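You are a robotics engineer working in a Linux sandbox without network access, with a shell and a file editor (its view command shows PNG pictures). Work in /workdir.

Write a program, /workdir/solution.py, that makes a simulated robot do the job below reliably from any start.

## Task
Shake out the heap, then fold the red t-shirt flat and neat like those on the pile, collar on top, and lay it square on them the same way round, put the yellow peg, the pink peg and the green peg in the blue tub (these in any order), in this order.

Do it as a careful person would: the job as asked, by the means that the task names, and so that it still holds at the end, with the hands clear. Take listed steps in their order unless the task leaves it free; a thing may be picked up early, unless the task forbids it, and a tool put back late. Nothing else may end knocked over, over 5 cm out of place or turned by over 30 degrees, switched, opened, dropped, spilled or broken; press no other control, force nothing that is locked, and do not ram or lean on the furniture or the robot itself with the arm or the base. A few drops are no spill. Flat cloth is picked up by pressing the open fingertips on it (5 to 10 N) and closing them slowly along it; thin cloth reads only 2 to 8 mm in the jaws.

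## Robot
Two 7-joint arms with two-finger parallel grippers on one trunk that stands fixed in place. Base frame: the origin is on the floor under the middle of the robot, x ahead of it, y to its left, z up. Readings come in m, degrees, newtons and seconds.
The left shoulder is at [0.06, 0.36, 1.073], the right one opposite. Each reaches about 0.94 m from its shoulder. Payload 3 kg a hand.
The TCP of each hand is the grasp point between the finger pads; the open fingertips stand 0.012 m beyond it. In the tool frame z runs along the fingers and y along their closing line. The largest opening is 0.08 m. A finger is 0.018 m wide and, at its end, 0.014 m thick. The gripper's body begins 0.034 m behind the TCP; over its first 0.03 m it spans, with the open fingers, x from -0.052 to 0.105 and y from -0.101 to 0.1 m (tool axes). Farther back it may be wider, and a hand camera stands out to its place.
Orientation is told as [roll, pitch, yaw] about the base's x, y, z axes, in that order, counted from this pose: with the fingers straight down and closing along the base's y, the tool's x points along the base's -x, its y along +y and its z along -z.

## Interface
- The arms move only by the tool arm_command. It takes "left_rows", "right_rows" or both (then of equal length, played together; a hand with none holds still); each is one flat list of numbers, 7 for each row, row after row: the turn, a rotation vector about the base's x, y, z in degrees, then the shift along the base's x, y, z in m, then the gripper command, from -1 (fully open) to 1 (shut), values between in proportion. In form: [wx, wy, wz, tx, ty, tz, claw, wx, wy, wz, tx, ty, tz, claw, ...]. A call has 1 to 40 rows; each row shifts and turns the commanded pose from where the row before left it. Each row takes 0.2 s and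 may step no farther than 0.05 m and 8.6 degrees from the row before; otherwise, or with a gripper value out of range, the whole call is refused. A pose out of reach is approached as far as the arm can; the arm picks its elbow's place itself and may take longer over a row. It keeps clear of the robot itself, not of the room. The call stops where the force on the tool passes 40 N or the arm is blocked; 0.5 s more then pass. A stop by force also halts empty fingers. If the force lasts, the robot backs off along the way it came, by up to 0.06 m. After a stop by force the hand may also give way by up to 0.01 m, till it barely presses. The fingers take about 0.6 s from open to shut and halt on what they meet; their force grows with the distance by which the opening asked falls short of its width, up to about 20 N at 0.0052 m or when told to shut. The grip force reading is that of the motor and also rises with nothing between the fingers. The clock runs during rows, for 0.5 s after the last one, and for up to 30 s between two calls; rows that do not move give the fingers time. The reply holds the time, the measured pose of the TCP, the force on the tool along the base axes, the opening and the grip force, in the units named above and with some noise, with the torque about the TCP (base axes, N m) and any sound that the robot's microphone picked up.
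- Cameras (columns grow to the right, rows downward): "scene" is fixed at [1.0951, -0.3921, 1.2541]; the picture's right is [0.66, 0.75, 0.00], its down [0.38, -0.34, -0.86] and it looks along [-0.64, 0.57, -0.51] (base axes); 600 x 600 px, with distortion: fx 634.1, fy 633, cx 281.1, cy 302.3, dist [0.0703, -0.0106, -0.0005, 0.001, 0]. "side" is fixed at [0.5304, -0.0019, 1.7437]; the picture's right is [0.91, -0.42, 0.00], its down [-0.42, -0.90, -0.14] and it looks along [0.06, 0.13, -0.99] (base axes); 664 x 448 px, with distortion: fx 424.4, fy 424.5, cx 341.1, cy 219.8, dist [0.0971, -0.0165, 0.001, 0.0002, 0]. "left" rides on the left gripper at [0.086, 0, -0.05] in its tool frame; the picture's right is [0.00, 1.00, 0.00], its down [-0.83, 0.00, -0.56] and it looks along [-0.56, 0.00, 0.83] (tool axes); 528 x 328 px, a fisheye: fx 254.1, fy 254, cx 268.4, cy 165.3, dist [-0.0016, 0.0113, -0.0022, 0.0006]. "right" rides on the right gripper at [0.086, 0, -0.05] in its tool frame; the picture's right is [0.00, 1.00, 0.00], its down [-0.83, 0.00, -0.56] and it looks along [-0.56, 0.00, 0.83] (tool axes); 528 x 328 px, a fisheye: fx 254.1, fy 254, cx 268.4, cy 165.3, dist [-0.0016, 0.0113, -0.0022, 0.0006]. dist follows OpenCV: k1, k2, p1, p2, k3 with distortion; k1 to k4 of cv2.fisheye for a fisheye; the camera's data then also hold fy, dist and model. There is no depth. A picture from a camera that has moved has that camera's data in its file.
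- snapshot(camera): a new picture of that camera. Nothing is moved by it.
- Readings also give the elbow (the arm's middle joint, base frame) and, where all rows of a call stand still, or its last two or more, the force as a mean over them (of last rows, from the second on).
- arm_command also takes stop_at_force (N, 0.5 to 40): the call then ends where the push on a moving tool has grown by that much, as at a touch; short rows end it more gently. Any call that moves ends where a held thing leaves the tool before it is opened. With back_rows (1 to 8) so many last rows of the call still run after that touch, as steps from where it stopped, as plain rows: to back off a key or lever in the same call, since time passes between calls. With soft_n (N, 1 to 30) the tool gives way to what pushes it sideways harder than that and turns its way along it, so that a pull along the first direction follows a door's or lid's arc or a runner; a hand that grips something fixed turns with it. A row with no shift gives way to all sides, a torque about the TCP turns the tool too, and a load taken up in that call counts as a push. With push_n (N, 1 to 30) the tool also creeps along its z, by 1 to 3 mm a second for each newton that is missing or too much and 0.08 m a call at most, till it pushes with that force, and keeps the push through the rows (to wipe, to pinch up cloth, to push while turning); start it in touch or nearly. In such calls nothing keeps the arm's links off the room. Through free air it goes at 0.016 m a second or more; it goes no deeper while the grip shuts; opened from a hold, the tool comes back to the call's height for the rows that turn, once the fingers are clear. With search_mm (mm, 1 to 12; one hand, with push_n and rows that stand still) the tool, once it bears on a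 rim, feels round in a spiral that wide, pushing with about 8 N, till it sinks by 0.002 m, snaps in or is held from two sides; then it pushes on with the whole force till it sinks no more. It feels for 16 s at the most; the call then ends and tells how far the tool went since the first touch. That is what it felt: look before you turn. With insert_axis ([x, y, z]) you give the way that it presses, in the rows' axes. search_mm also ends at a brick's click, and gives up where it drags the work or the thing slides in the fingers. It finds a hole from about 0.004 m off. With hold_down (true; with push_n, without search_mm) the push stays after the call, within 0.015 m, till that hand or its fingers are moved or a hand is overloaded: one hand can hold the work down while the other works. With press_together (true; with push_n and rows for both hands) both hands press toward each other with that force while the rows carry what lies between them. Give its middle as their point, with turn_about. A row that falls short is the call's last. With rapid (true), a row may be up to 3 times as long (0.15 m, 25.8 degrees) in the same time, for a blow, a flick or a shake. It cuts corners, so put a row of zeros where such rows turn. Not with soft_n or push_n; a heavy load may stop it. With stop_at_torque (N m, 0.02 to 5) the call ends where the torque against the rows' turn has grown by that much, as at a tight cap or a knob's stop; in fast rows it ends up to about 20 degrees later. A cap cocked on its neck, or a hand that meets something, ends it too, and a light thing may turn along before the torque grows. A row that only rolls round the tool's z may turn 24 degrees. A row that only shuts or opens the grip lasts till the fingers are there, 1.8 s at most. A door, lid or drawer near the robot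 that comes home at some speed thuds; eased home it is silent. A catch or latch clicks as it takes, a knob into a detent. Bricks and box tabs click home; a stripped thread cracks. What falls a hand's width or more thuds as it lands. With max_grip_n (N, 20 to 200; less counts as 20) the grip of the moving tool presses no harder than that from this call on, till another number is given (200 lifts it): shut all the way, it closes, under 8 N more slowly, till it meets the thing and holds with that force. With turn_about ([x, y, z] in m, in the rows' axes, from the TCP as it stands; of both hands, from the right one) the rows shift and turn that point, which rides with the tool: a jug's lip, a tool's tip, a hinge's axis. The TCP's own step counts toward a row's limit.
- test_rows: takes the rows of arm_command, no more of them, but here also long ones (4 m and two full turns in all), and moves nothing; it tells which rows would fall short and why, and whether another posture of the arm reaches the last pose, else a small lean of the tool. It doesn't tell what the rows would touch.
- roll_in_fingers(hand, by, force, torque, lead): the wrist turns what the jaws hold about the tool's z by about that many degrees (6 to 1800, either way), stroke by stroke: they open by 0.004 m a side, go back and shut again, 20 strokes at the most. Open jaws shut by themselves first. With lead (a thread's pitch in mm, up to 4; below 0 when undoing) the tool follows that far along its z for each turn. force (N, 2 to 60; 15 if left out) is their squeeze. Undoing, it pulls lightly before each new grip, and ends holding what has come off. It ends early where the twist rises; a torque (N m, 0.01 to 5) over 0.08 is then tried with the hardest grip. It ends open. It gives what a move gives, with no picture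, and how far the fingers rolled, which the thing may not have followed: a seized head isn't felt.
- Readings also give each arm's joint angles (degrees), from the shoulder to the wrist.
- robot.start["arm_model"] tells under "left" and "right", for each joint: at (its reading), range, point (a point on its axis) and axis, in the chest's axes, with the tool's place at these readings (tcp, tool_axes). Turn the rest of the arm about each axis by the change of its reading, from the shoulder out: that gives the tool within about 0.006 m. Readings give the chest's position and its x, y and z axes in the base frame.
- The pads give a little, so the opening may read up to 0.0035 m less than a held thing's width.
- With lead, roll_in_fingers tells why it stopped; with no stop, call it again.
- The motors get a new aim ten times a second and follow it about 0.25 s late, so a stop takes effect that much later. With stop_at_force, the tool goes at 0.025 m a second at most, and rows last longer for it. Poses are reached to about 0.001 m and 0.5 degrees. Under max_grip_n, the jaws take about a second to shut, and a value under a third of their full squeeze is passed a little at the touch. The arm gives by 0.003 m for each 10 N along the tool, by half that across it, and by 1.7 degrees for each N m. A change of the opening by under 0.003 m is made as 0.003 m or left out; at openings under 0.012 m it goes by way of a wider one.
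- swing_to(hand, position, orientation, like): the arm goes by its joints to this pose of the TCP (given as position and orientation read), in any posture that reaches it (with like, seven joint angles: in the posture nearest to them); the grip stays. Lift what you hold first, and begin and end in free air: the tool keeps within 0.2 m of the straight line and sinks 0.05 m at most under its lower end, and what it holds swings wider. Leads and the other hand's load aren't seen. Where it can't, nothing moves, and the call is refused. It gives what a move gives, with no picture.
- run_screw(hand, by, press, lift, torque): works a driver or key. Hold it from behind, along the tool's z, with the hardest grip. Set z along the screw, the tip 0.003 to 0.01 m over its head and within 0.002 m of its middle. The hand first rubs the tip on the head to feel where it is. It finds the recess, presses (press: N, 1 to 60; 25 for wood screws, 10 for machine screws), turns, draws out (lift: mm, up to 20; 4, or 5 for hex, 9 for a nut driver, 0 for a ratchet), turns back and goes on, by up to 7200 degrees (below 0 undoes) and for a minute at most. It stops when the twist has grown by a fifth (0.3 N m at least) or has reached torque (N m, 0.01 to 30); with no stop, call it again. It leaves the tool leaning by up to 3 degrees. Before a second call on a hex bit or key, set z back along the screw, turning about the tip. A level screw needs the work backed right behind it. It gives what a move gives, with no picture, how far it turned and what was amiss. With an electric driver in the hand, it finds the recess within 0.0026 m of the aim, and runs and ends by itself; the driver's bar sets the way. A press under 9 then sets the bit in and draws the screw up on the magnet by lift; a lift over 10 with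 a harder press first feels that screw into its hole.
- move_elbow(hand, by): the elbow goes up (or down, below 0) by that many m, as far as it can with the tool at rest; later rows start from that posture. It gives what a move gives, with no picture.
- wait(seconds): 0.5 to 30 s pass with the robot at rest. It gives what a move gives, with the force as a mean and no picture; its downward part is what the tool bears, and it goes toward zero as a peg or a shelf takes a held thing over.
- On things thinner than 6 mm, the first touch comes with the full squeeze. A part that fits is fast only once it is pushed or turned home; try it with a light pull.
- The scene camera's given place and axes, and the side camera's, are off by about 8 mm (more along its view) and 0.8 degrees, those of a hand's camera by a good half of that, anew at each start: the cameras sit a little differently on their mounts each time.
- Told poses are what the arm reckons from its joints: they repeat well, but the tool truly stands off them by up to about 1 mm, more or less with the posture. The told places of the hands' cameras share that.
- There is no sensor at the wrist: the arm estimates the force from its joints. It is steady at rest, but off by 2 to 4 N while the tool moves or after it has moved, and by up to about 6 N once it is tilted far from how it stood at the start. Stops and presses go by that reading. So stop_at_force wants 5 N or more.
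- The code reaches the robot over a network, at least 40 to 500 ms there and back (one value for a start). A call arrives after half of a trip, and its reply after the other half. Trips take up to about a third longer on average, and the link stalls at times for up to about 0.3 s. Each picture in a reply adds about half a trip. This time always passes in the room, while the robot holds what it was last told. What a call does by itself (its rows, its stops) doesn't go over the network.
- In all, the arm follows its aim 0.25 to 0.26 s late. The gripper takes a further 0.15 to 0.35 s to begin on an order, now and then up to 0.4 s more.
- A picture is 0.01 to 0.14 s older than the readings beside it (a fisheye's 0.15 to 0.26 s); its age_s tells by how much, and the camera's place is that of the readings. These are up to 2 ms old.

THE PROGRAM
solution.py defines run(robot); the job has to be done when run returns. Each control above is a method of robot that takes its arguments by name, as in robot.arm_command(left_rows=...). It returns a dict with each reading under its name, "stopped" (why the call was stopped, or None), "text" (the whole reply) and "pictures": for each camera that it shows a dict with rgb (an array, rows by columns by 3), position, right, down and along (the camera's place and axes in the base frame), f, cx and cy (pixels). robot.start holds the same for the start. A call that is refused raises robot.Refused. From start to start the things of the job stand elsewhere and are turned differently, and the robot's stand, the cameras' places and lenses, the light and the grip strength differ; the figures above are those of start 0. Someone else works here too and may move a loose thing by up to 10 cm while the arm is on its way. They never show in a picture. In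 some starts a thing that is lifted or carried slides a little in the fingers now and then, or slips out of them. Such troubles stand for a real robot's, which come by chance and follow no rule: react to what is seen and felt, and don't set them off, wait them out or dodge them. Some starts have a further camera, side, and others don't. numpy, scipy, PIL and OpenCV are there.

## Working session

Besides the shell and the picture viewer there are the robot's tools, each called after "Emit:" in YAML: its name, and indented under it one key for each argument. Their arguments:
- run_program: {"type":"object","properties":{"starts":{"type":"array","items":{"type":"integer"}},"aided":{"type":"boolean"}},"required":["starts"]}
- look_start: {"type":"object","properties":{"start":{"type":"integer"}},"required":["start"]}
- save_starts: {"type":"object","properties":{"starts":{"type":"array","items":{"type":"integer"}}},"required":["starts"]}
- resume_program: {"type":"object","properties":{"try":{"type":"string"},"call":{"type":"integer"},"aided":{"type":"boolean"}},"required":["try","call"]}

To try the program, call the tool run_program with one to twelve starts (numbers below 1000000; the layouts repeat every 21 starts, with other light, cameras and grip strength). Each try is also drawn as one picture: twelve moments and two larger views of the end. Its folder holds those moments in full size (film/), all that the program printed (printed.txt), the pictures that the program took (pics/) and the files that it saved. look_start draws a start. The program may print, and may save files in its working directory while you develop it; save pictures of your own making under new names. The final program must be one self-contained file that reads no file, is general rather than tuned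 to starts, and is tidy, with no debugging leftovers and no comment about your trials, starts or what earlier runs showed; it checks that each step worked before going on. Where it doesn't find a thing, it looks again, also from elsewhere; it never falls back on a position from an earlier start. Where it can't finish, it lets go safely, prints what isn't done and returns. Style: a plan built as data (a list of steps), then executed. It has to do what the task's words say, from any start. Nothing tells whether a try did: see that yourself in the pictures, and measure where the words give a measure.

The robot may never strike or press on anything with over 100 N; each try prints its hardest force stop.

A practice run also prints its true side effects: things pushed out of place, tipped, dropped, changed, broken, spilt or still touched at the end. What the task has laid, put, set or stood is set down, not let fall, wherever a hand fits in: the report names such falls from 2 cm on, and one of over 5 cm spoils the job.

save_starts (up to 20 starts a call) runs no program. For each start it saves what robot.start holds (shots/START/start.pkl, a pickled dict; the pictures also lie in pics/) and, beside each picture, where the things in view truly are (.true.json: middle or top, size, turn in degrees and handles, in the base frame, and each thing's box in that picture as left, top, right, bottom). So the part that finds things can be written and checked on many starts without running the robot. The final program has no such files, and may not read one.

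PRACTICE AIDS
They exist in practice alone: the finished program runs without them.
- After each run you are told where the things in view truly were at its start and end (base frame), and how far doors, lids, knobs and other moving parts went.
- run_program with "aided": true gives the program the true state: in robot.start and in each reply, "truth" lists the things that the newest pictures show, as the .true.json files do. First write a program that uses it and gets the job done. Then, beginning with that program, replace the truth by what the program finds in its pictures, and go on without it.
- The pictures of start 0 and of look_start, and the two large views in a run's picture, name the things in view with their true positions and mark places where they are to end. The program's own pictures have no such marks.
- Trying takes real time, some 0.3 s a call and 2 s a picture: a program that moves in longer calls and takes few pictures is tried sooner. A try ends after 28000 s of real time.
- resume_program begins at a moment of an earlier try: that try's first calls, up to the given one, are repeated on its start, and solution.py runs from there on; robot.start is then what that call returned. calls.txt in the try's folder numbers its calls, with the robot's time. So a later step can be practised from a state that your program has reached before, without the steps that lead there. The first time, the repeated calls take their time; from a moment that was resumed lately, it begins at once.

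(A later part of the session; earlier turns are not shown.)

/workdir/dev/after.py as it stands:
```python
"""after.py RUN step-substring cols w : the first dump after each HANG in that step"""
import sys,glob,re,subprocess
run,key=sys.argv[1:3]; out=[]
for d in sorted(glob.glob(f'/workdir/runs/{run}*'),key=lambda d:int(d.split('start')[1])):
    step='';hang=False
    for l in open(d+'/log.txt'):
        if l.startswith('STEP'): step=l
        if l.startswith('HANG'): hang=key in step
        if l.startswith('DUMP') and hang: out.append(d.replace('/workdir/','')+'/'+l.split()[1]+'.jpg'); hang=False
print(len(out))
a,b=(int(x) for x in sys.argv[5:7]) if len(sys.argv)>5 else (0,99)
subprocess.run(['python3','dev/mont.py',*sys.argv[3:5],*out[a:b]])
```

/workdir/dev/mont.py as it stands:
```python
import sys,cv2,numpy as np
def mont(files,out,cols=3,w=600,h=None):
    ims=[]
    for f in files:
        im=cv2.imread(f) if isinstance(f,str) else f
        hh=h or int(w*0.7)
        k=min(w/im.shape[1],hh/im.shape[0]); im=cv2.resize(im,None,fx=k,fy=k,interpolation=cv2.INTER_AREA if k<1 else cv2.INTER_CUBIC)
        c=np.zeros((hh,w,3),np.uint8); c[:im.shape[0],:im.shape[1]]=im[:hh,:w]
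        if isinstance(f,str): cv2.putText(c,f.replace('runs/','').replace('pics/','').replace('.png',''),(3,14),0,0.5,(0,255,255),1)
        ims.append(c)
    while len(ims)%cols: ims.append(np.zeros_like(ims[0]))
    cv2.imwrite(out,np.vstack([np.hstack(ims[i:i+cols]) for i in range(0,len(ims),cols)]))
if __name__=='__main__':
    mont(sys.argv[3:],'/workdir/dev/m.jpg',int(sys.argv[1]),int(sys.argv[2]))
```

View /workdir/dev/m.jpg

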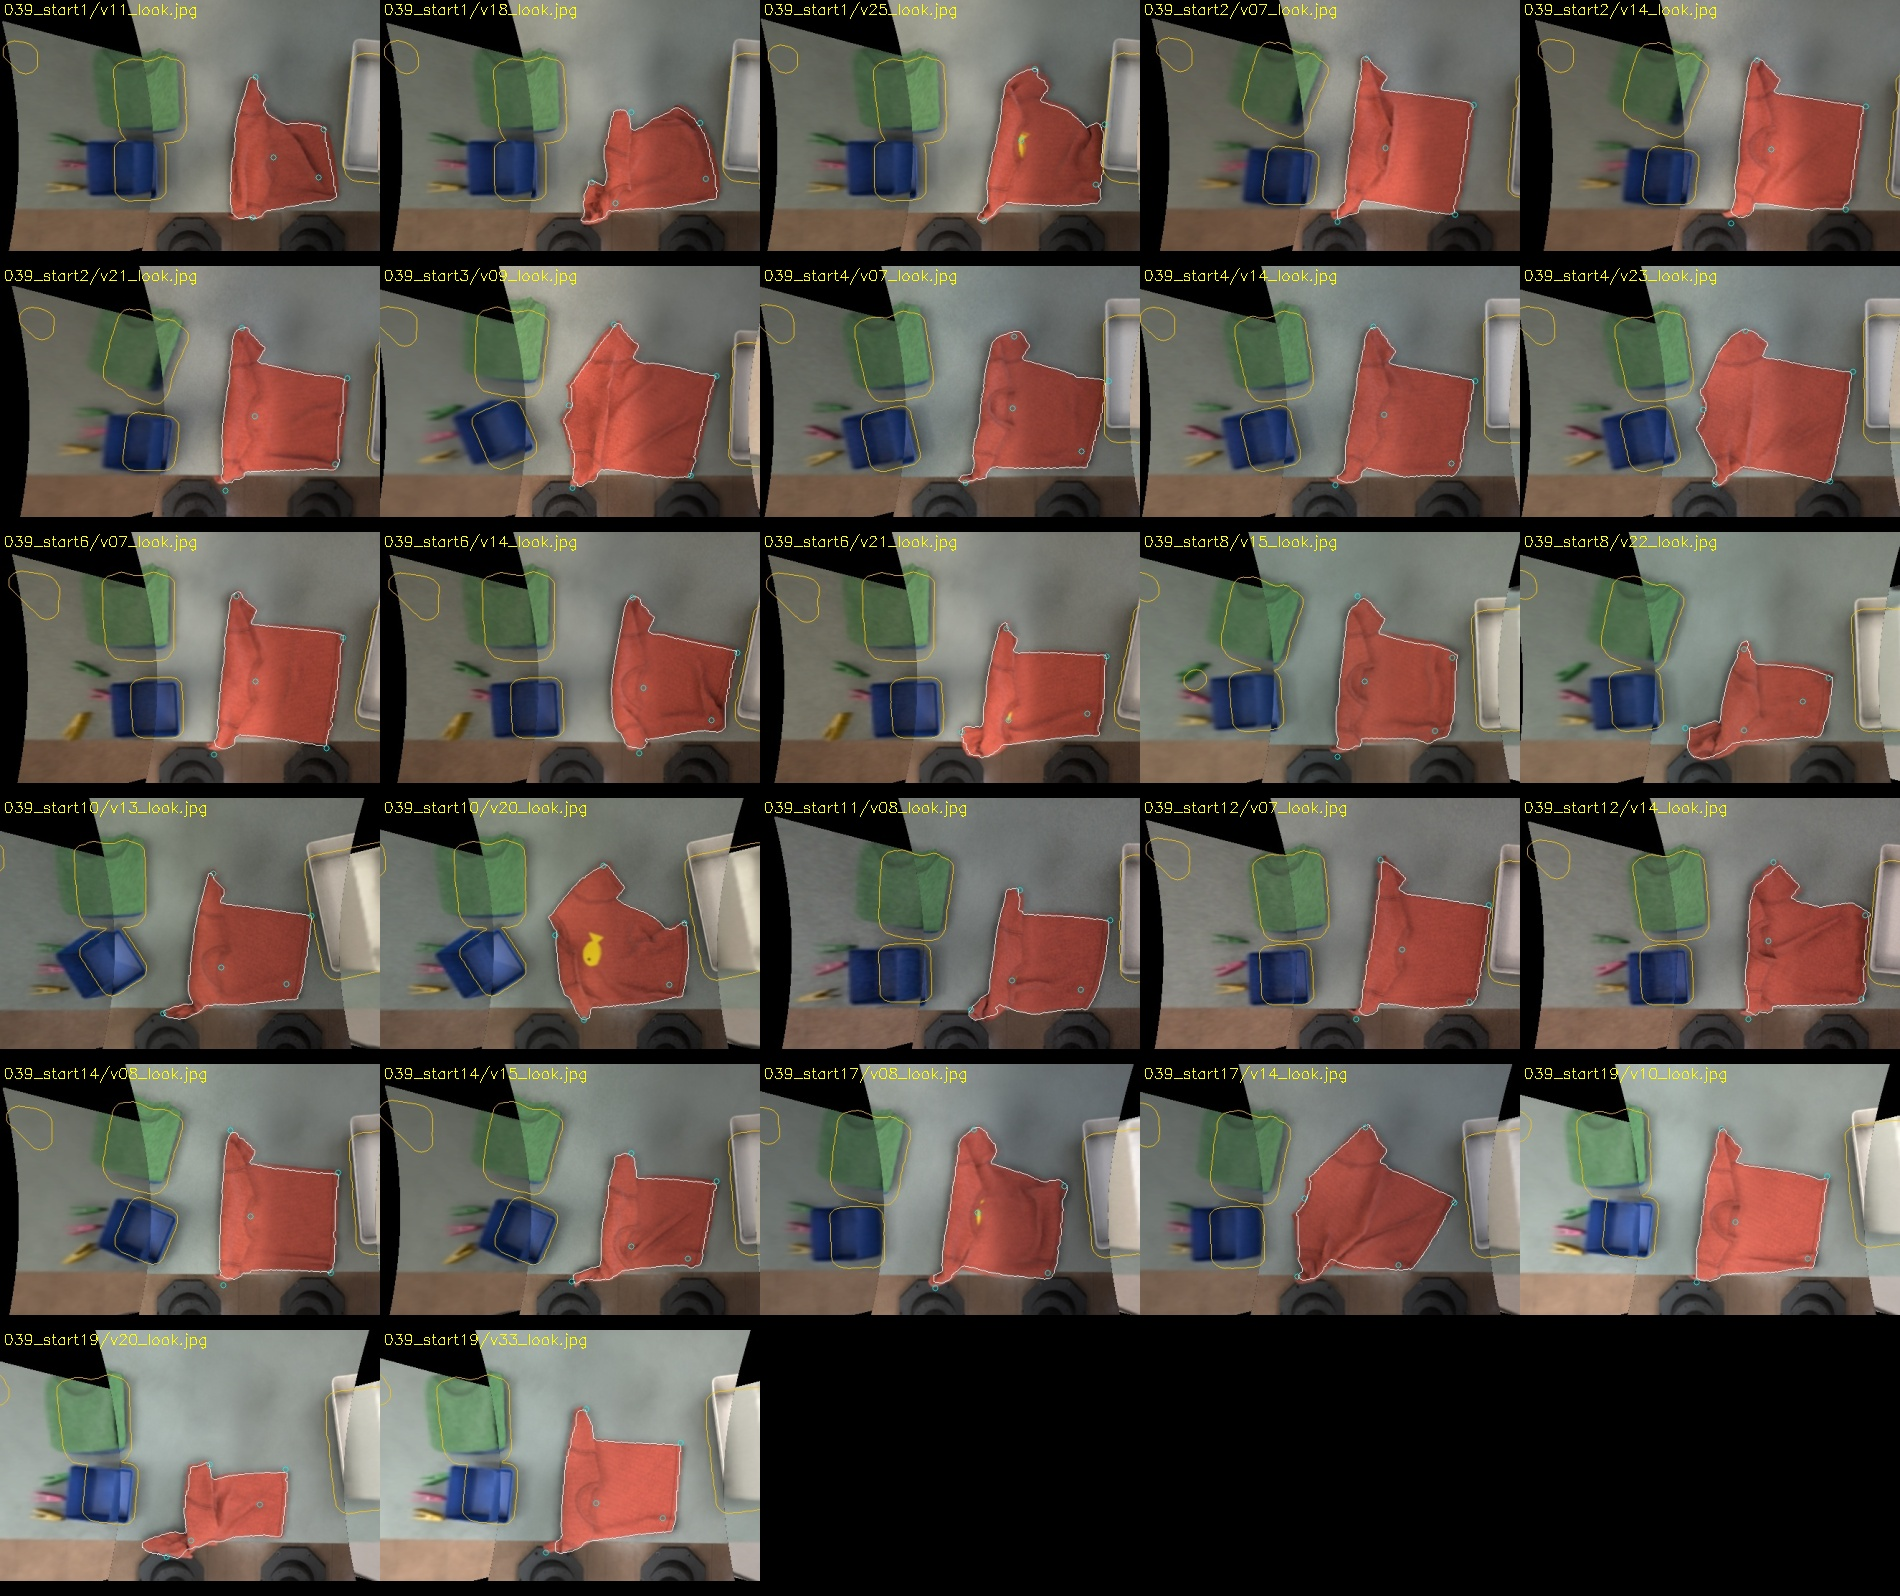

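```bash
cd /workdir && ls old old/src_031; awk '/shaking out/,/folding/' old/src_031/f_cloth.py | sed -n 30,150p
```

```text
old:
mk_v1.sh
src_031
src_038
src_v1

old/src_031:
a_head.py
b_arms.py
c_view.py
d_pattern.py
e_station.py
f_cloth.py
g_pile.py
h_pegs.py
z_plan.py

def lay_across(station, free):
    """Lay the shirt down from the two ends held; the hand named lets go and looks."""
    width = hang(station, 0.33, slack=0.03)
    y = station.mid + SIDE[free] * np.clip(np.ptp(station.lane) / 2 - 0.045 - (width - 0.06) / 2, -0.05, 0.02)
    carry(station, [abreast(station, np.array([station.edge + x, y]), width - less, height) for x, height, less in
                    ((-0.02, 0.32, 0.0), (0.04, 0.24, 0.0), (0.24, 0.12, 0.02), (0.27, 0.08, 0.06))], 0.16)
    release(station, [free])
    station.look([free])


def hem_hand(lie):
    return "left" if towards(lie.down)[1] > 0 else "right"


def neat_shoulder(station):
    """How the shirt lies and the side whose shoulder and sleeve are flat, if it lies across the lane; or None."""
    if area(station.shirt) < 0.06:
        return None
    lie = Lie(station.shirt)
    side = max((1, -1), key=lambda s: lie.shows(s, 0.2) - lie.place(0.1, s * 0.2)[0])
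    note('LIE', lie.pose, side, lie.shows(side, 0.2))  #dev
    return (lie, side) if lie.shows(side, 0.2) >= 0.65 and abs(towards(lie.down)[1]) > 0.4 else None


def is_drawn_out(station):
    found = neat_shoulder(station)
    return found is not None and strip_place(station, OTHER[hem_hand(found[0])]) is not None


def shake_out(station):
    """Hang the shirt from one far end after another, till it lies drawn out from a cuff to a corner of the hem."""
    arms = station.arms
    clear_lane(station)
    ends, centre = outline(station.shirt), middle(station.shirt)

    def far_out(places):
        return np.linalg.norm(places - centre, axis=1) - 2 * np.maximum(places[:, 0] - station.edge - 0.28, 0)

    hand = nearest_hand(station, ends[far_out(ends).argmax()])
    arms.move({OTHER[hand]: station.aside(OTHER[hand])})
    take(station, hand, far_out)
    trail(station, hand)
    put_down(station, hand)
    free = OTHER[hand]
    trail(station, free)
    for _ in range(4):
        lay_across(station, free)
        if is_drawn_out(station):
            return
        found = neat_shoulder(station)
        if found:
            # The collar has to be at the other end: the hand at the hem changes to the near cuff.
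            release(station, [OTHER[free]])
            free, cuff = hem_hand(found[0]), found[0].corner("cuff", found[1])
            arms.move({OTHER[free]: station.aside(OTHER[free])})
            take(station, free, lambda places: -np.linalg.norm(places - cuff, axis=1))
            trail(station, free)
        else:
            held = arms.pose(OTHER[free])[:2]
            let_off = np.array([held[0], 2 * station.mid - held[1]])
            take(station, free, lambda places: np.linalg.norm(places - held, axis=1)
                 + 0.5 * np.linalg.norm(places - let_off, axis=1))
            free = OTHER[free]
    raise Trouble("the shirt does not hang open")


def spread(station):
    """Hang the shirt from the shoulder and hem of one side, and lay it across the lane with its chest up."""
    arms = station.arms
    lie, side = neat_shoulder(station)
    at_hem, at_collar = hem_hand(lie), OTHER[hem_hand(lie)]
    hem, shoulder, centre = lie.corner("hem", side), lie.place(0.056, 0.138 * side), lie.place(0.2, 0.0)
    towards_robot = (area(print_on(station)) > 0.0003) == (lie.place(0.2, side)[0] < centre[0])
    for hand in HANDS:
        if holds_cloth(station, hand) and (hand != at_hem or np.linalg.norm(arms.pose(hand)[:2] - hem) > 0.18):
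            release(station, [hand])
    if not holds_cloth(station, at_hem):
        take(station, at_hem, lambda ends: -np.linalg.norm(ends - hem - 0.1 * unit(hem - centre), axis=1))
    poses = [p for p in cloth_grasps(station, at_collar, shoulder, lie.down + 15 * side, 0.04, slack=30)
             if station.leaves_room(at_collar, p)]
    if not poses:
        raise Trouble("no hand gets at the shoulder")
    pinch_ends(station, {at_collar: (poses[0], lie.down)}, 0.04)
    width = hang(station, 0.39, slack=0.012)
    y = station.mid + 0.02 * SIDE[at_hem]
    carry(station, [abreast(station, np.array([station.edge + (x if towards_robot else 0.395 - x), y]), width, height)
                    for x, height in ((0.39, 0.45), (0.39, 0.38), (0.26, 0.25), (0.10, 0.08), (0.05, 0.03))], 0.16)
    release(station, HANDS)
    station.look()


# ------------------------------------------------------------------- folding
```

```bash
cd /workdir && for n in 3 4 10 17; do echo == $n; awk '/STEP smooth/{s=""} {if ($0 ~ /^(STEP|SETBACK|LAY|FLAT|FOLD|DUMP|SHAPE|PILE|SERIES|DRAG|SLIDE|STACKED|EDGES|PACKET)/) s=s"\n"$0} END{print s}' runs/039_start$n/log.txt | cut -c1-150 | uniq | grep -v '^DUMP.*over' | head -42; done
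```

```text
== 3

STEP smooth it with its chest up 213.1
LAY -0.058451329971338506 0.3590973400573216 [-0.346  0.188]
DUMP v10_look call 95 area 0.1172
LAY -0.04459879623138918 0.37680240753722016 [-0.346  0.188]
DUMP v11_look call 111 area 0.1332
STEP fold its sides under 306.8
FLAT -1 0.002532 [0.004 0.005] [ 0.009 -0.011]
FOLD -1 {'left': (array([  0.654,   0.149,   0.752, -90.316,   0.055,  10.   ]), np.float64(-90.31627661328426)), 'right': (array([ 0.66 , -0.229,  0.
DUMP v12_look call 124 area 0.0742
STEP fold it in half 342.6
SHAPE [ 0.685 -0.077] 64.09349060058594 [0.432 0.176] fill 0.9497017868650292 print 0.07756614818592411 -0.00337406412847081 0.003492
PACKET PLACE [ 0.651 -0.172]
DUMP v14_look call 136 area 0.0418
STEP bring the pile within reach 380.6
SHAPE [ 0.647 -0.173] 1.7899105548858643 [0.215 0.199] fill 0.8968097695804714 print -0.02910945651868971 -0.0032720356806526106 0.003068
PILE [ 0.882  0.277 -4.399] ('truly', array([0.888, 0.273, 0.771]), np.float64(-94.75)) ('truly', array([0.889, 0.27 , 0.75 ]), np.float64(-96.75))
SERIES [ -0.      0.    -22.308   0.03    0.26   -3.716  21.318] [0.033] [  0.757   0.047 -22.308] [[  0.785   0.035 -22.308]
DRAG [[  0.882   0.277  -4.399]
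SETBACK bring the pile within reach stopped in row 3 (left hand): the force on the tool passed its limit at 40 N (the readings are from after the stop
DUMP v17_look call 154 area 0.0418
SHAPE [ 0.647 -0.173] 2.2025983333587646 [0.215 0.194] fill 0.9107330228640771 print -0.028762844572348515 -0.003166533495718746 0.0031119999999999997
STEP bring the pile within reach 417.4
SHAPE [ 0.647 -0.173] 2.2025983333587646 [0.215 0.194] fill 0.9107330228640771 print -0.028762844572348515 -0.003166533495718746 0.0031119999999999997
PILE [ 0.881  0.272 -3.094] ('truly', array([0.886, 0.27 , 0.771]), np.float64(-94.75)) ('truly', array([0.887, 0.267, 0.75 ]), np.float64(-95.75))
SERIES [ -0.011   0.    -23.579   0.      0.26  -39.943  61.011] [0.036] [  0.762   0.041 -23.579] [[  0.762   0.041 -23.579]
DRAG [[  0.881   0.272  -3.094]
PILE [  0.763   0.04  -24.864] ('truly', array([0.767, 0.037, 0.771]), np.float64(-114.75)) ('truly', array([0.767, 0.042, 0.75 ]), np.float64(-115.75
DUMP v22_look call 172 area 0.0419
STEP lay the shirt on the pile 462.4
SHAPE [ 0.647 -0.173] 2.2025983333587646 [0.215 0.197] fill 0.9043510869907162 print -0.028537939870592242 -0.003809520247367785 0.0031119999999999997
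STACKED [  0.763   0.04  -24.864] {'name': 'small red t-shirt', 'centre': [0.752, 0.044, 0.793], 'corners': [[0.802, -0.089, 0.791], [0.88, 0.093, 0.7
SHAPE [0.755 0.049] 241.9754981994629 [0.208 0.211] fill 0.8621191546630012 print -0.005038666283659967 -0.008825379014056176 0.004624
EDGES [-0.022  0.011  0.005  0.009]
SETBACK lay the shirt on the pile the shirt does not lie square on the pile
DUMP v26_look call 194 area 0.0348
STEP shake out the heap 517.0
PILE [  0.762   0.04  -24.864] ('truly', array([0.767, 0.037, 0.771]), np.float64(-114.75)) ('truly', array([0.767, 0.042, 0.75 ]), np.float64(-115.75
SLIDE left 90 [   0.705   -0.049    0.757 -114.864    9.25    19.961] [   0.832    0.183    0.757 -110.305    7.634   20.633] goal [  0.882   0.277 -2
PILE [  0.886   0.27  -18.435] ('truly', array([0.891, 0.267, 0.771]), np.float64(-108.75)) ('truly', array([0.892, 0.27 , 0.75 ]), np.float64(-109.75
DUMP v31_lane call 217 area 0.0243
DUMP v32_look call 226 area 0.0669
== 4

STEP smooth it with its chest up 653.8
LAY -0.07919999999999935 0.3636 [-0.332  0.168]
DUMP v24_look call 257 area 0.1187
FLAT 1 0.002228 [0.01 0.01] [-0.006 -0.002]
STEP fold its sides under 706.0
FLAT 1 0.002228 [0.01 0.01] [-0.006 -0.002]
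FOLD 1 {'left': (array([  0.744,   0.128,   0.752, -86.857,  -0.548,   9.985]), np.float64(-86.8570389528131)), 'right': (array([  0.758,  -0.241,   0
DUMP v25_look call 270 area 0.0701
STEP fold it in half 750.8
SHAPE [ 0.707 -0.07 ] 68.19859313964844 [0.433 0.174] fill 0.9075659089458322 print 0.07295659156542196 -0.0005040788831708546 0.0027719999999999997
PACKET PLACE [ 0.655 -0.162]
DUMP v27_look call 282 area 0.0386
STEP bring the pile within reach 788.2
SHAPE [ 0.649 -0.158] 0.0 [0.218 0.196] fill 0.8812020220932408 print -0.03161990212071675 -0.01083523654159835 0.0024519999999999998
PILE [ 0.868  0.268 10.008] ('truly', array([0.871, 0.268, 0.771]), np.float64(-80.0)) ('truly', array([0.874, 0.275, 0.75 ]), np.float64(-81.0))
SERIES [ -0.024   0.004 -17.413   0.002   0.211 -27.843  72.318] [0.079] [  0.781   0.071 -17.413] [[  0.783   0.07  -17.413]
DRAG [[  0.868   0.268  10.008]
PILE [  0.788   0.073 -15.255] ('truly', array([0.79 , 0.073, 0.771]), np.float64(-105.0)) ('truly', array([0.792, 0.072, 0.75 ]), np.float64(-106.0))
DUMP v32_look call 300 area 0.0385
STEP lay the shirt on the pile 836.0
SHAPE [ 0.648 -0.158] 0.0 [0.216 0.196] fill 0.8901171579743008 print -0.030409240924091585 -0.010966996699669636 0.002424
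STACKED [  0.788   0.073 -15.255] {'name': 'small red t-shirt', 'centre': [0.778, 0.073, 0.795], 'corners': [[0.845, -0.038, 0.793], [0.896, 0.132, 0.
SHAPE [0.782 0.069] 253.3007583618164 [0.193 0.219] fill 0.8879582713543197 print -0.0067147441588849815 -0.004101588916266862 0.004843999999999999
SETBACK lay the shirt on the pile the shirt has lost its shape
== 10

STEP smooth it with its chest up 448.7
FLAT 1 0.003392 [ 0.003 -0.002] None
LAY -0.00625155004065861 0.3594968999186813 [-0.228  0.244]
DUMP v21_look call 203 area 0.1181
FLAT -1 0.003508 [-0.01   0.007] [-0.015 -0.006]
STEP fold its sides under 493.5
FLAT -1 0.003508 [-0.01   0.007] [-0.015 -0.006]
FOLD -1 {'left': (array([  0.67 ,   0.161,   0.752, -83.118,  -1.198,   9.928]), np.float64(-83.11792858059137)), 'right': (array([  0.7  ,  -0.199,  
DUMP v22_look call 216 area 0.0721
STEP fold it in half 531.1
SHAPE [0.678 0.013] 63.43495178222656 [0.435 0.181] fill 0.9199670069904211 print 0.07518919434198906 -0.0002584283487134382 0.002312
PACKET PLACE [ 0.655 -0.103]
DUMP v24_look call 228 area 0.0394
STEP bring the pile within reach 562.7
SHAPE [ 0.655 -0.107] -6.0724639892578125 [0.219 0.206] fill 0.8760869017170134 print -0.026666583336448346 -0.0162846825837423 0.0023639999999999998
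PILE [0.882 0.336 2.603] ('truly', array([0.88 , 0.336, 0.771]), np.float64(-86.75)) ('truly', array([0.884, 0.339, 0.75 ]), np.float64(-88.75))
SERIES [ -0.014   0.011 -23.426   0.      0.258  25.731  47.976] [0.043] [  0.783   0.103 -23.426] [[  0.783   0.103 -23.426]
DRAG [[  0.882   0.336   2.603]
SETBACK bring the pile within reach stopped in row 4 (left hand): the force on the tool passed its limit at 40 N (the readings are from after the stop
== 17

STEP smooth it with its chest up 318.4
LAY -4.999999999924509e-05 0.3639 [-0.274  0.238]
DUMP v15_look call 150 area 0.1107
LAY 0.020350000000000756 0.3947 [-0.274  0.238]
DUMP v16_look call 166 area 0.1277
STEP fold its sides under 411.4
FLAT -1 0.002108 [0.004 0.006] [ 0.022 -0.006]
FOLD -1 {'left': (array([  0.656,   0.216,   0.752, -89.118,  -0.154,   9.999]), np.float64(-89.117882695198)), 'right': (array([ 0.682, -0.157,  0.75
DUMP v17_look call 179 area 0.0751
STEP fold it in half 443.9
SHAPE [ 0.698 -0.009] 64.87687683105469 [0.438 0.18 ] fill 0.9269238312123101 print 0.07633693822307615 0.0034752393631807365 0.00312
PACKET PLACE [ 0.655 -0.125]
DUMP v19_look call 191 area 0.0393
STEP bring the pile within reach 475.1
SHAPE [ 0.655 -0.12 ] 0.0 [0.214 0.196] fill 0.8986267404157924 print -0.03512187500000019 -0.0070874999999995265 0.0025599999999999998
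PILE [  0.856   0.334 -11.31 ] ('truly', array([0.858, 0.335, 0.771]), np.float64(-101.0)) ('truly', array([0.859, 0.331, 0.75 ]), np.float64(-102.0))
SERIES [ -0.     -0.    -16.574   0.      0.271  -7.832  23.023] [0.015] [  0.78    0.074 -16.574] [[  0.78    0.074 -16.574]
DRAG [[  0.856   0.334 -11.31 ]
SETBACK bring the pile within reach stopped in row 4 (left hand): the force on the tool passed its limit at 40 N (the readings are from after the stop
DUMP v22_look call 209 area 0.0394
SHAPE [ 0.654 -0.121] -1.1017074584960653 [0.214 0.195] fill 0.911260746936969 print -0.034137450180486424 -0.00884065363448596 0.002552
STEP bring the pile within reach 508.7
SHAPE [ 0.654 -0.121] -1.1017074584960653 [0.214 0.195] fill 0.911260746936969 print -0.034137450180486424 -0.00884065363448596 0.002552
PILE [  0.854   0.327 -11.31 ] ('truly', array([0.857, 0.327, 0.771]), np.float64(-100.0)) ('truly', array([0.858, 0.323, 0.75 ]), np.float64(-102.0))
SERIES [  0.      0.    -17.093   0.001   0.274 -21.826  65.456] [0.016] [  0.778   0.072 -17.093] [[  0.779   0.072 -17.093]
DRAG [[  0.854   0.327 -11.31 ]
PILE [  0.783   0.076 -15.018] ('truly', array([0.787, 0.077, 0.771]), np.float64(-105.0)) ('truly', array([0.788, 0.076, 0.75 ]), np.float64(-106.0))
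DUMP v27_look call 227 area 0.0395
STEP lay the shirt on the pile 553.0
SHAPE [ 0.655 -0.119] 0.0 [0.214 0.194] fill 0.9155024568840929 print -0.03499398496240547 -0.009198496240601152 0.00266
STACKED [  0.783   0.076 -15.018] {'name': 'small red t-shirt', 'centre': [0.768, 0.082, 0.793], 'corners': [[0.83, -0.04, 0.779], [0.89, 0.149, 0.798
SHAPE [0.774 0.074] 345.0685806274414 [0.229 0.207] fill 0.8694011217049424 print -0.017301456784412604 0.0063987023891730515 0.005252
EDGES [-0.01   0.004  0.009  0.014]
STEP slide the pile back to its place 593.5
PILE [  0.785   0.076 -12.287] ('truly', array([0.787, 0.077, 0.771]), np.float64(-105.0)) ('truly', array([0.788, 0.076, 0.75 ]), np.float64(-106.0))
SLIDE right 90 [ 0.737 -0.021  0.758 77.713  4.682 21.496] [ 0.758  0.091  0.758 73.051  6.413 21.044] goal [  0.815   0.184 -16.949]
PILE [  0.81    0.176 -12.616] ('truly', array([0.812, 0.179, 0.771]), np.float64(-104.0)) ('truly', array([0.812, 0.178, 0.75 ]), np.float64(-106.0))
SLIDE left 90 [   0.773    0.077    0.758 -102.616    4.805   21.469] [   0.814    0.222    0.758 -103.703    5.211   21.374] goal [  0.853   0.321 -1
PILE [ 0.85   0.313 -8.929] ('truly', array([0.852, 0.314, 0.771]), np.float64(-101.0)) ('truly', array([0.853, 0.312, 0.75 ]), np.float64(-103.0))
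SLIDE left 90 [  0.82    0.211   0.758 -98.929   3.415  21.733] [   0.82     0.234    0.758 -101.409    4.352   21.565] goal [  0.854   0.335 -11.409]
PILE [ 0.85   0.331 -9.549] ('truly', array([0.851, 0.33 , 0.771]), np.float64(-99.0)) ('truly', array([0.852, 0.326, 0.75 ]), np.float64(-100.0))
```

```bash
cd /workdir/ && r=runs/039_start; ls ${r}17/*.jpg | tr '\n' ' ' | sed 's,runs/039_start17/,,g'; python3 dev/mont.py 5 380 ${r}3/v10_look.jpg ${r}3/v11_look.jpg ${r}3/v12_look.jpg ${r}3/v14_look.jpg ${r}3/v24*.jpg ${r}4/v23_look.jpg ${r}4/v24_look.jpg ${r}4/v25_look.jpg ${r}4/v27_look.jpg ${r}4/v34*.jpg ${r}10/v20_look.jpg ${r}10/v21_look.jpg ${r}10/v22_look.jpg ${r}10/v24_look.jpg ${r}10/v23*.jpg ${r}17/v15_look.jpg ${r}17/v16_look.jpg ${r}17/v17_look.jpg ${r}17/v19_look.jpg ${r}17/v29*.jpg
```

```text
v01_first.jpg v02_lane.jpg v03_lane.jpg v04_look.jpg v05_look.jpg v06_look.jpg v07_look.jpg v08_look.jpg v09_look.jpg v10_lane.jpg v11_look.jpg v12_look.jpg v13_look.jpg v14_look.jpg v15_look.jpg v16_look.jpg v17_look.jpg v18_hang.jpg v19_look.jpg v20_over.jpg v21_over.jpg v22_look.jpg v23_over.jpg v24_over.jpg v25_over.jpg v26_over.jpg v27_look.jpg v28_hang.jpg v29_over.jpg v30_stacked.jpg v31_over.jpg v32_over.jpg v33_over.jpg v34_over.jpg v35_over.jpg v36_over.jpg v37_over.jpg v38_over.jpg v39_over.jpg v40_hover.jpg v41_over.jpg v42_over.jpg v43_hover.jpg v44_over.jpg v45_over.jpg v46_hover.jpg v47_hover.jpg v48_over.jpg v49_end.jpg 
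```

View /workdir/dev/m.jpg

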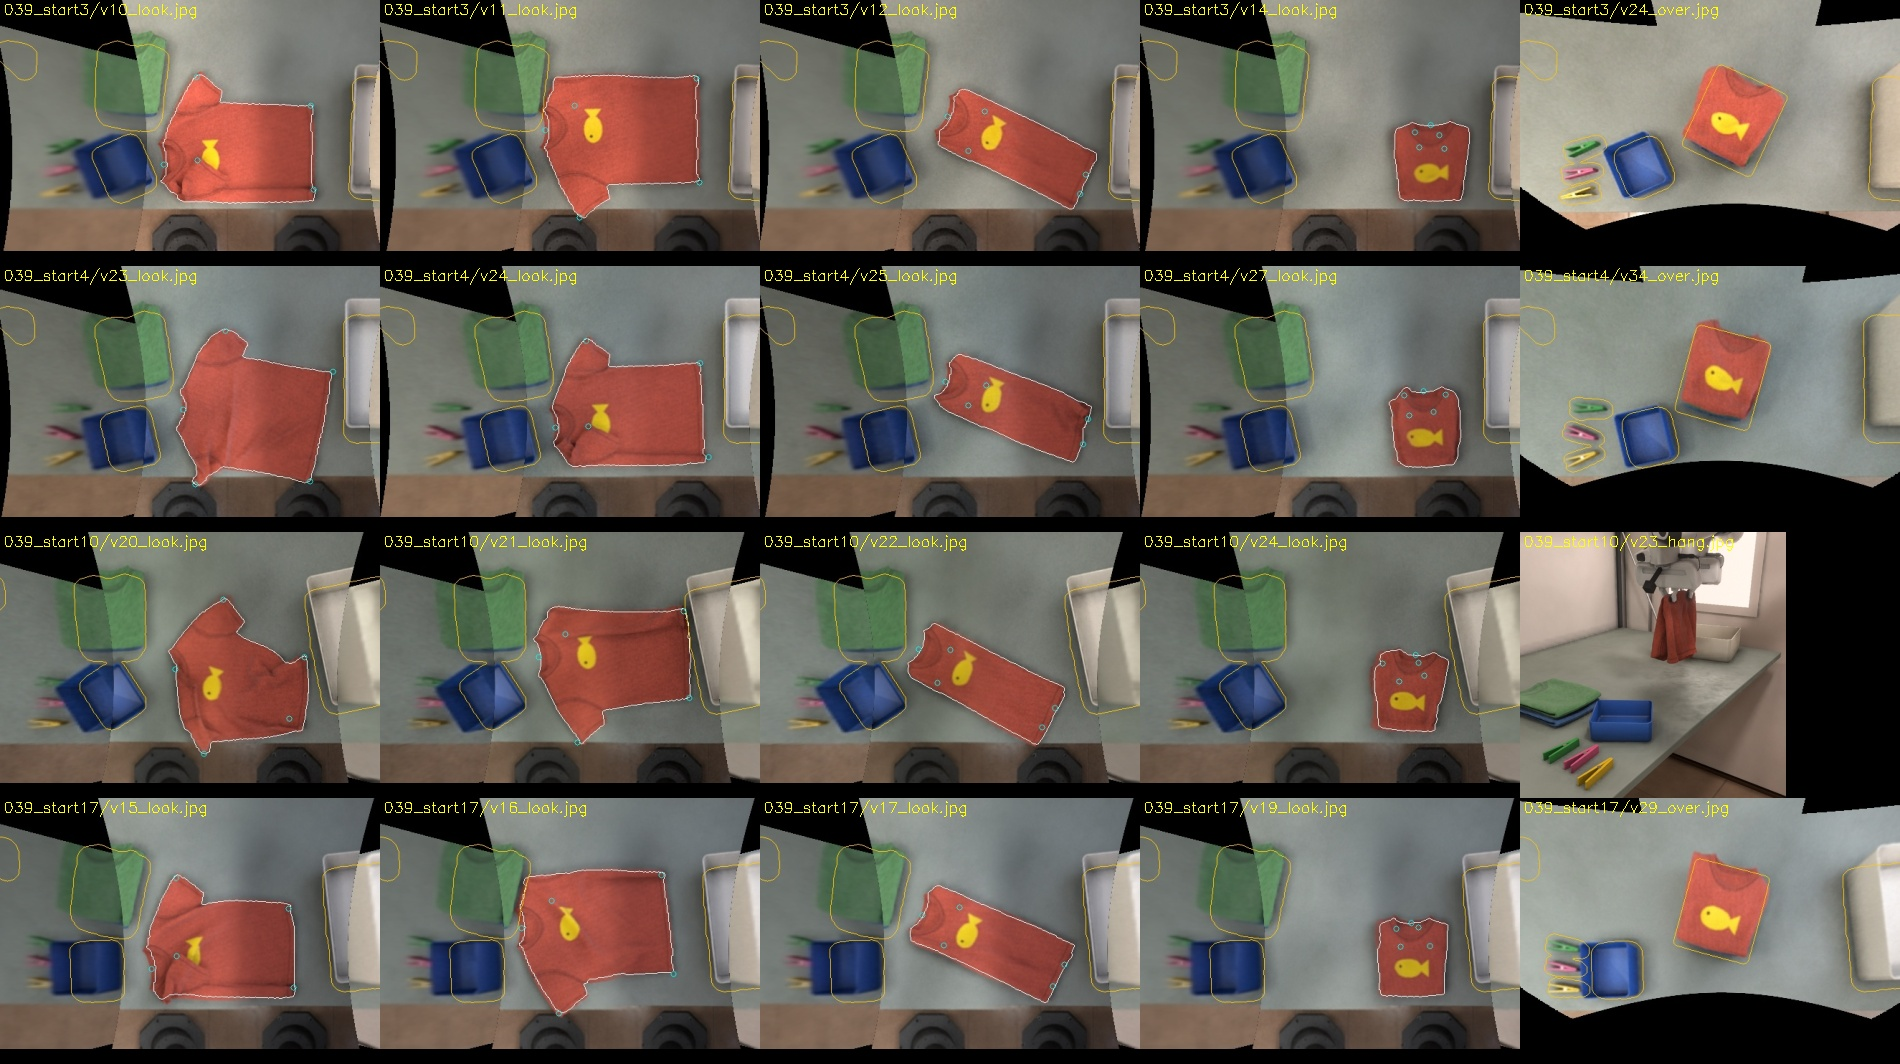

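```bash
cd /workdir && python3 dev/after.py 039 shake 7 285 0 35
```

```text
67
```

View /workdir/dev/m.jpg

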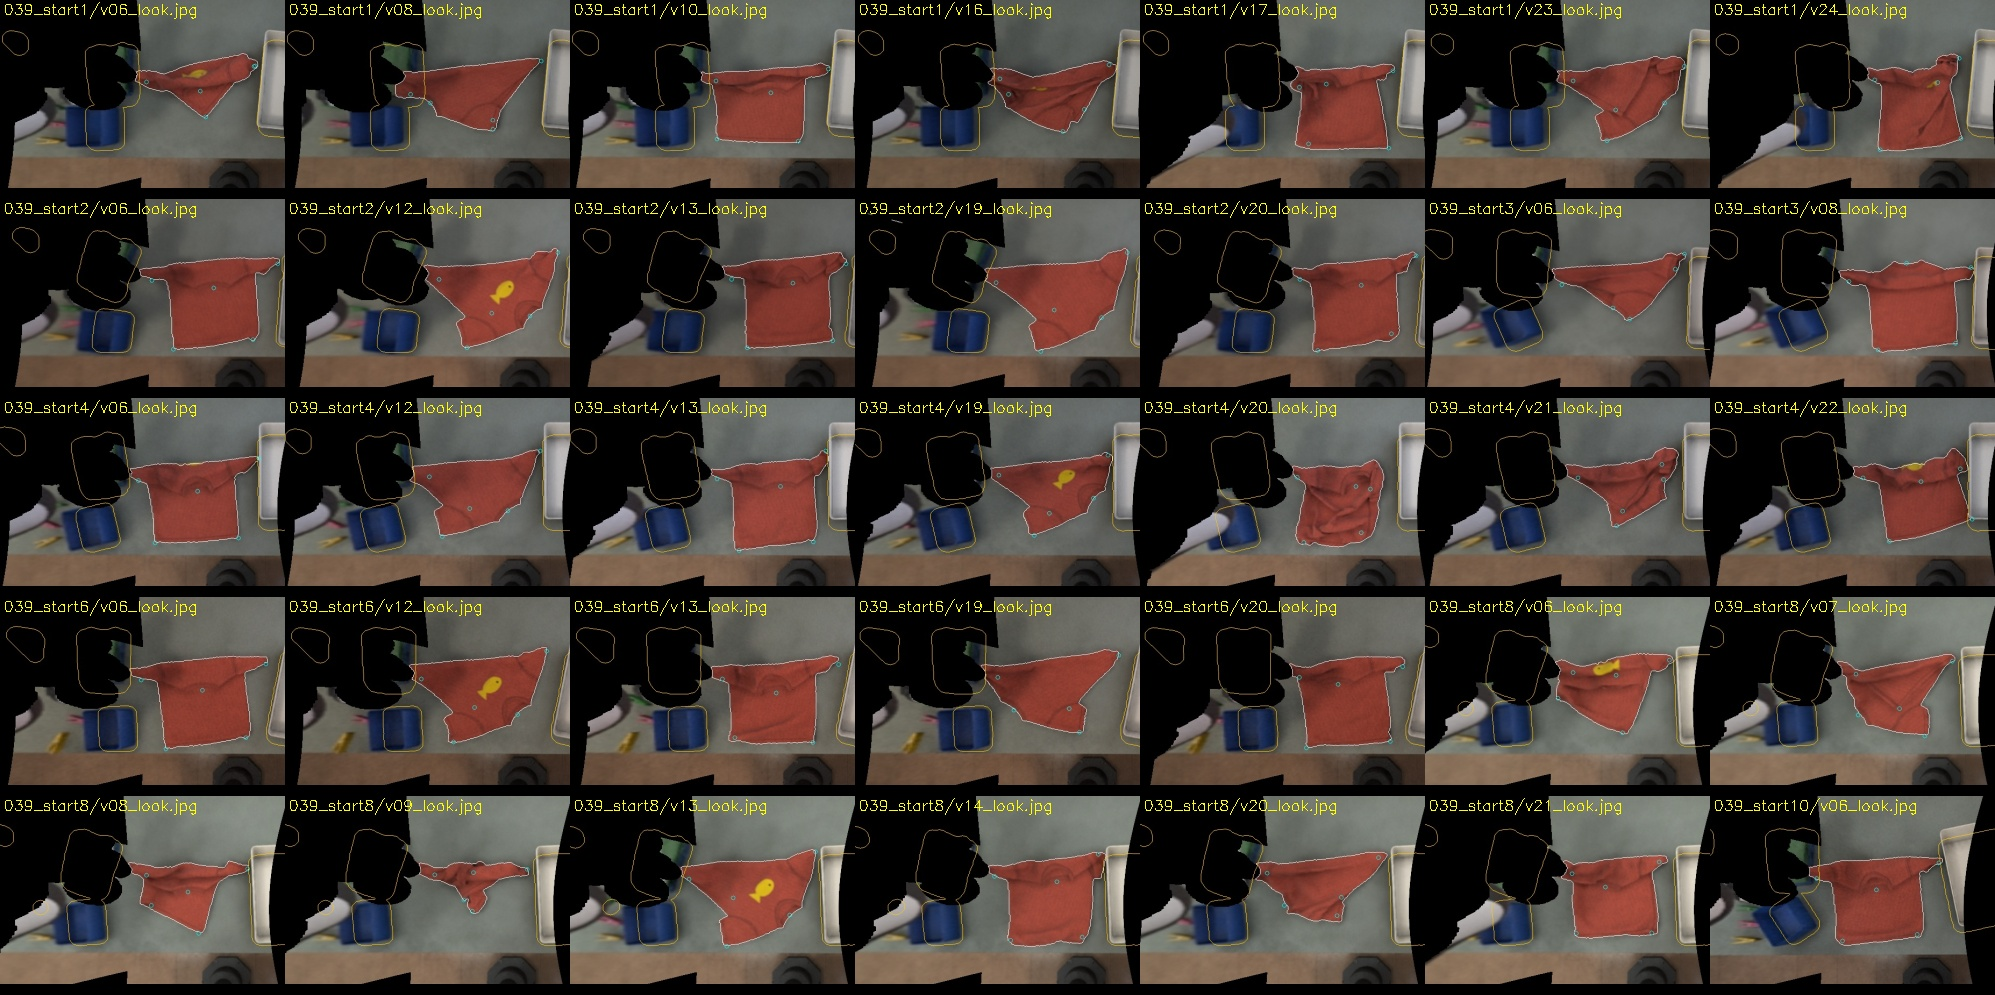

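```bash
cd /workdir && show(){ echo "== $1 $2"; grep -B$3 -m1 "SETBACK.*$2" runs/039_start$1/log.txt | grep -v PART | cut -c1-330; }; show 3 'bring' 7;  show 17 'bring' 6; show 8 'fell short' 5; show 10 'fell short' 8; show 11 'fell short' 8; show 14 'fell short' 4; show 12 'blocked' 6
```

```text
== 3 bring
DRAG [[  0.882   0.277  -4.399]
 [  0.818   0.158 -13.347]
 [  0.753   0.04  -22.308]] 0.0
  #142 t=401.1 w=2799  L[0.838 0.277 0.807][ 0  0 -5]F[-1.8 -1.3  0.7] 80.0mm 0.1N  
  #143 t=404.1 w=2802 {'push_n': 6} L[0.838 0.277 0.79 ][ 0  0 -5]F[-2.4 -1.6  4.3] 80.0mm 0.1N  
  #144 t=405.9 w=2806 {'push_n': 16} L[0.838 0.277 0.787][ 0  0 -5]F[-9.8 -0.9 15.3] 80.0mm 0.0N  
  #145 t=407.2 w=2808 {'push_n': 16} L[0.836 0.271 0.788][ 0  0 -5]F[-0.9 -2.   4.4] 80.0mm 0.0N stopped in row 3 (left hand): the force on the tool passed its limit at 40 N (the readings are from after the stop); the 
SETBACK bring the pile within reach stopped in row 3 (left hand): the force on the tool passed its limit at 40 N (the readings are from after the stop); the commanded pose is now the measured one
== 17 bring
 [  0.817   0.201 -14.101]
 [  0.778   0.066 -16.574]] 0.008711125
  #197 t=494.1 w=3317  L[0.812 0.343 0.806][  0   0 -12]F[ 0.9 -0.1  0.9] 80.0mm 0.0N  
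  #198 t=497.0 w=3321 {'push_n': 6} L[0.812 0.344 0.793][  0   0 -12]F[ 1.4 -0.8  2.8] 80.0mm 0.1N  
  #199 t=498.6 w=3324 {'push_n': 16} L[0.812 0.344 0.788][  0   0 -11]F[-3.7  1.2 14.1] 80.0mm 0.0N  
  #200 t=499.9 w=3327 {'push_n': 16} L[0.808 0.328 0.79 ][  0   0 -12]F[-0.8 -1.2  5.2] 80.0mm 0.1N stopped in row 4 (left hand): the force on the tool passed its limit at 40 N (the readings are from after the stop); the 
SETBACK bring the pile within reach stopped in row 4 (left hand): the force on the tool passed its limit at 40 N (the readings are from after the stop); the commanded pose is now the measured one
== 8 fell short
  #79 t=202.8 w=1962  R[ 0.677 -0.247  1.172][ 0  0 90]F[-1.4  0.6 -0.2] 79.8mm 0.1N  
DUMP v09_look call 80 area 0.0339
TAKE right [ 0.686 -0.07   0.752  1.223  0.     0.   ] 1.2232906815900055 [ 0.664 -0.07 ]
  #81 t=206.3 w=2001  R[ 0.685 -0.088  0.903][ 0  0 11]F[-0.6 -0.2 -1.3] 59.8mm 0.1N  
SETBACK shake out the heap the right hand fell short of [ 0.686 -0.07   0.764  1.223  0.     0.   ] at [ 0.685 -0.088  0.904 10.7   -0.313  0.043]
== 10 fell short
STEP spread the shirt out 110.7
TAKE right [  0.569   0.144   0.752 223.175   7.293   6.842] 373.17525808912785 [0.552 0.158]
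  #45 t=115.8 w=894  R[0.59  0.074 0.931][  -4    7 -164]F[-2.4 -1.6  0.1] 40.0mm 0.2N  
SETBACK spread the shirt out the right hand fell short of [  0.569   0.144   0.764 223.175   7.293   6.842] at [  0.59    0.077   0.931 196.689   6.037   5.651]
== 11 fell short
  #116 t=298.2 w=2289  L[ 0.63  -0.112  0.766][  0   0 -18]F[ 1.4  0.2 -0.2] 60.0mm 0.0N  
  #117 t=300.2 w=2298 {'stop_at_force': 6} L[ 0.631 -0.113  0.754][  0   0 -18]F[0.3 1.1 4.6] 60.0mm 0.0N  
  #118 t=304.6 w=2328 {'push_n': 7} L[ 0.632 -0.113  0.754][  0   0 -19]F[ 0.3 -2.6  6. ] 4.2mm 34.8N  
TAKE right [  0.832  -0.326   0.752 -82.642  -1.662 -18.364] 67.35755479997151 [ 0.824 -0.346]
  #119 t=311.9 w=2383  R[ 0.831 -0.328  0.765][ -4 -18 -82]F[-0.9  0.1  2.7] 59.9mm 0.0N  
  #120 t=313.6 w=2399 {'stop_at_force': 6} R[ 0.833 -0.328  0.764][ -4 -18 -82]F[-1.3  1.3  3.7] 59.9mm 0.0N stopped in row 4 (right hand): the force on the tool changed by as much as was asked; the commanded pose now lies on the 
  #121 t=320.2 w=2465 {'push_n': 7} R[ 0.832 -0.329  0.762][ -4 -18 -82]F[0.4 2.7 6.6] 3.4mm 13.6N  
  #122 t=321.4 w=2475  L[ 0.632 -0.112  0.775][  0   0 -18]F[ 2.2 -0.8  1.4] 4.2mm 35.3N R[ 0.831 -0.33   0.799][ -4 -18 -82]F[-0.3  0.2  0.3] 3.2mm 13.8N  
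SETBACK shake out the heap the left hand fell short of [  0.641   0.007   1.2   -90.     11.114  -6.744] at [  0.632  -0.11    0.775 -18.25    0.127  -0.253]
== 14 fell short
  #194 t=505.4 w=3511  R[ 0.805 -0.291  0.765][  0 -18 -76]F[-0.9  0.1  0.3] 60.1mm 0.1N  
  #195 t=507.6 w=3524 {'stop_at_force': 6} R[ 0.806 -0.291  0.758][  0 -18 -76]F[-0.4  1.1  1.4] 60.1mm 0.2N stopped in row 6 (right hand): the force on the tool changed by as much as was asked; the commanded pose now lies on the 
  #196 t=514.1 w=3565 {'push_n': 7} R[ 0.807 -0.292  0.757][  0 -18 -76]F[-1.7  0.6  7. ] 4.3mm 12.8N  
  #197 t=515.4 w=3576  L[ 0.588 -0.045  0.799][  0   0 -22]F[ 0.4  1.6 -1. ] 4.3mm 12.2N R[ 0.806 -0.293  0.833][  0 -18 -76]F[-0.6  0.5  0.1] 4.3mm 12.7N  
SETBACK shake out the heap the left hand fell short of [  0.635   0.059   1.2   -90.     11.52   -6.025] at [  0.588  -0.045   0.799 -21.9     0.334  -0.242]
== 12 blocked
 [ 0.648 -0.324  1.022]
 [ 0.619 -0.092  0.883]
 [ 0.634  0.075  1.31 ]
 [ 0.624  0.048  1.087]]
LAY -0.11734951896459778 0.3453009620708032 [-0.344  0.122]
  #185 t=444.0 w=3191  L[0.62  0.051 0.886][  1  -1 -82]F[-0.8 -0.4 -1.2] 4.6mm 26.9N R[ 0.668 -0.289  0.889][-1  0 98]F[-1.6  0.7 -1.4] 3.5mm 8.0N stopped in row 28 (right hand): the arm was blocked (forearm on something outside); the commanded pose is now the measur 
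SETBACK spread the shirt out stopped in row 28 (right hand): the arm was blocked (forearm on something outside); the commanded pose is now the measured one
```

```bash
cd /workdir && ls runs/039_start11 | grep -v '^v' ; sed -n 120,126p runs/039_start11/calls.txt | cut -c1-400; grep -A9 '#122 ' runs/039_start11/log.txt | cut -c1-400; cat dev/e22.py | tail -32
```

```text
calls.txt
film
film.png
log.txt
pics
printed.txt
solution.py
120 313.6 s arm_command
121 320.2 s arm_command
122 321.4 s arm_command
123 322.8 s arm_command
124 324.0 s arm_command
125 325.1 s arm_command
126 326.8 s arm_command
  #122 t=321.4 w=2475  L[ 0.632 -0.112  0.775][  0   0 -18]F[ 2.2 -0.8  1.4] 4.2mm 35.3N R[ 0.831 -0.33   0.799][ -4 -18 -82]F[-0.3  0.2  0.3] 3.2mm 13.8N  
SETBACK shake out the heap the left hand fell short of [  0.641   0.007   1.2   -90.     11.114  -6.744] at [  0.632  -0.11    0.775 -18.25    0.127  -0.253]
  #123 t=322.8 w=2487  L[ 0.632 -0.112  0.775][  0   0 -19]F[ 2.1 -0.5  1.4] 40.3mm 0.1N R[ 0.831 -0.33   0.799][ -4 -18 -82]F[-0.2 -0.3  0.3] 40.3mm 0.0N  
  #124 t=324.0 w=2490  L[ 0.632 -0.112  0.796][  0   0 -19]F[ 1.5 -0.8  1.7] 40.3mm 0.0N R[ 0.831 -0.33   0.824][ -4 -18 -82]F[-1.3  0.4  1.7] 40.3mm 0.0N  
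SETBACK shake out the heap the left hand fell short of [  0.632  -0.11    0.875 -18.35    0.127  -0.253] at [  0.632  -0.11    0.796 -18.35    0.127  -0.253]
  #125 t=325.1 w=2492  R[ 0.831 -0.33   0.824][ -4 -18 -82]F[-0.2 -0.4  0.3] 40.3mm 0.1N  
  #126 t=326.8 w=2495  R[ 0.831 -0.33   0.924][ -4 -18 -82]F[-0.3  0.7 -0.7] 40.3mm 0.0N  
  #127 t=331.8 w=2508  R[ 0.549 -0.494  1.121][ 0  0 60]F[ 0.5  0.4 -0.7] 40.3mm 0.0N  
  #128 t=332.8 w=2512  L[ 0.632 -0.112  0.796][  0   0 -19]F[3.1 0.3 0.7] 40.3mm 0.0N  
  #129 t=334.4 w=2515  L[ 0.632 -0.113  0.895][  0   0 -19]F[ 1.5  0.7 -1.3] 40.3mm 0.2N  
def rel(st):
    st.look_over('left',(0.87,st.y),0.0)
    T=st.robot.truth; g=T['folded green t-shirt']; b=T['folded blue t-shirt']; R=turn(g['yaw']+90)
    return np.array([*g['centre'][:2],g['yaw']+90]), np.r_[((np.array(b['centre'])-g['centre'])@R)[:2],b['yaw']-g['yaw']]
def run(robot):
    robot=Spy(robot); st=Station(robot); arms=st.arms; st.edge=0.519; st.lane=np.array([-0.3,0.2]); st.y=robot.truth['blue tub']['centre'][1]
    try:
        arms.move({'right':st.aside('right')})
        at,sh=rel(st); home=at.copy(); away=home+(0.01,-0.1,-30)
        for goal,push,off,speed in ((away,10,0.03,0.03),(home,10,0.045,0.03),(away,16,0.045,0.03),(home,16,0.03,0.03),(away,16,0.03,0.045),(home,22,0.045,0.03)):
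            def P(at): return pose(at[:2]-off*towards(at[2]),0.74+PILE_HEIGHT+TIP,at[2],10*towards(at[2]))
            p=P(at)
            arms.move({'left':[shifted(p,dz=0.08),shifted(p,dz=0.012)]},speed=(0.2,0.08),gaps={'left':FULL_GAP})
            arms.move({'left':arms.pose('left')},rest=10,push_n=push)
            q=arms.pose('left')
            arms.move({'left':[q+P(at+(goal-at)*k)-p for k in (0.25,0.5,0.75,1)]},speed=speed,push_n=push,rest=2)
            e=arms.pose('left')-P(goal)
            arms.move({'left':shifted(arms.pose('left'),dz=0.1)})
            at,sh2=rel(st); note('DRAG',push,off,speed,'err',((at-goal)*(1000,1000,1)).round(),'shear',((sh2-sh)*(1000,1000,1)).round(),'hand err',(e[:4]*(1000,1000,1000,1)).round()); sh=sh2
    except Trouble as e: print('TROUBLE',e); note('SETBACK',e)
```

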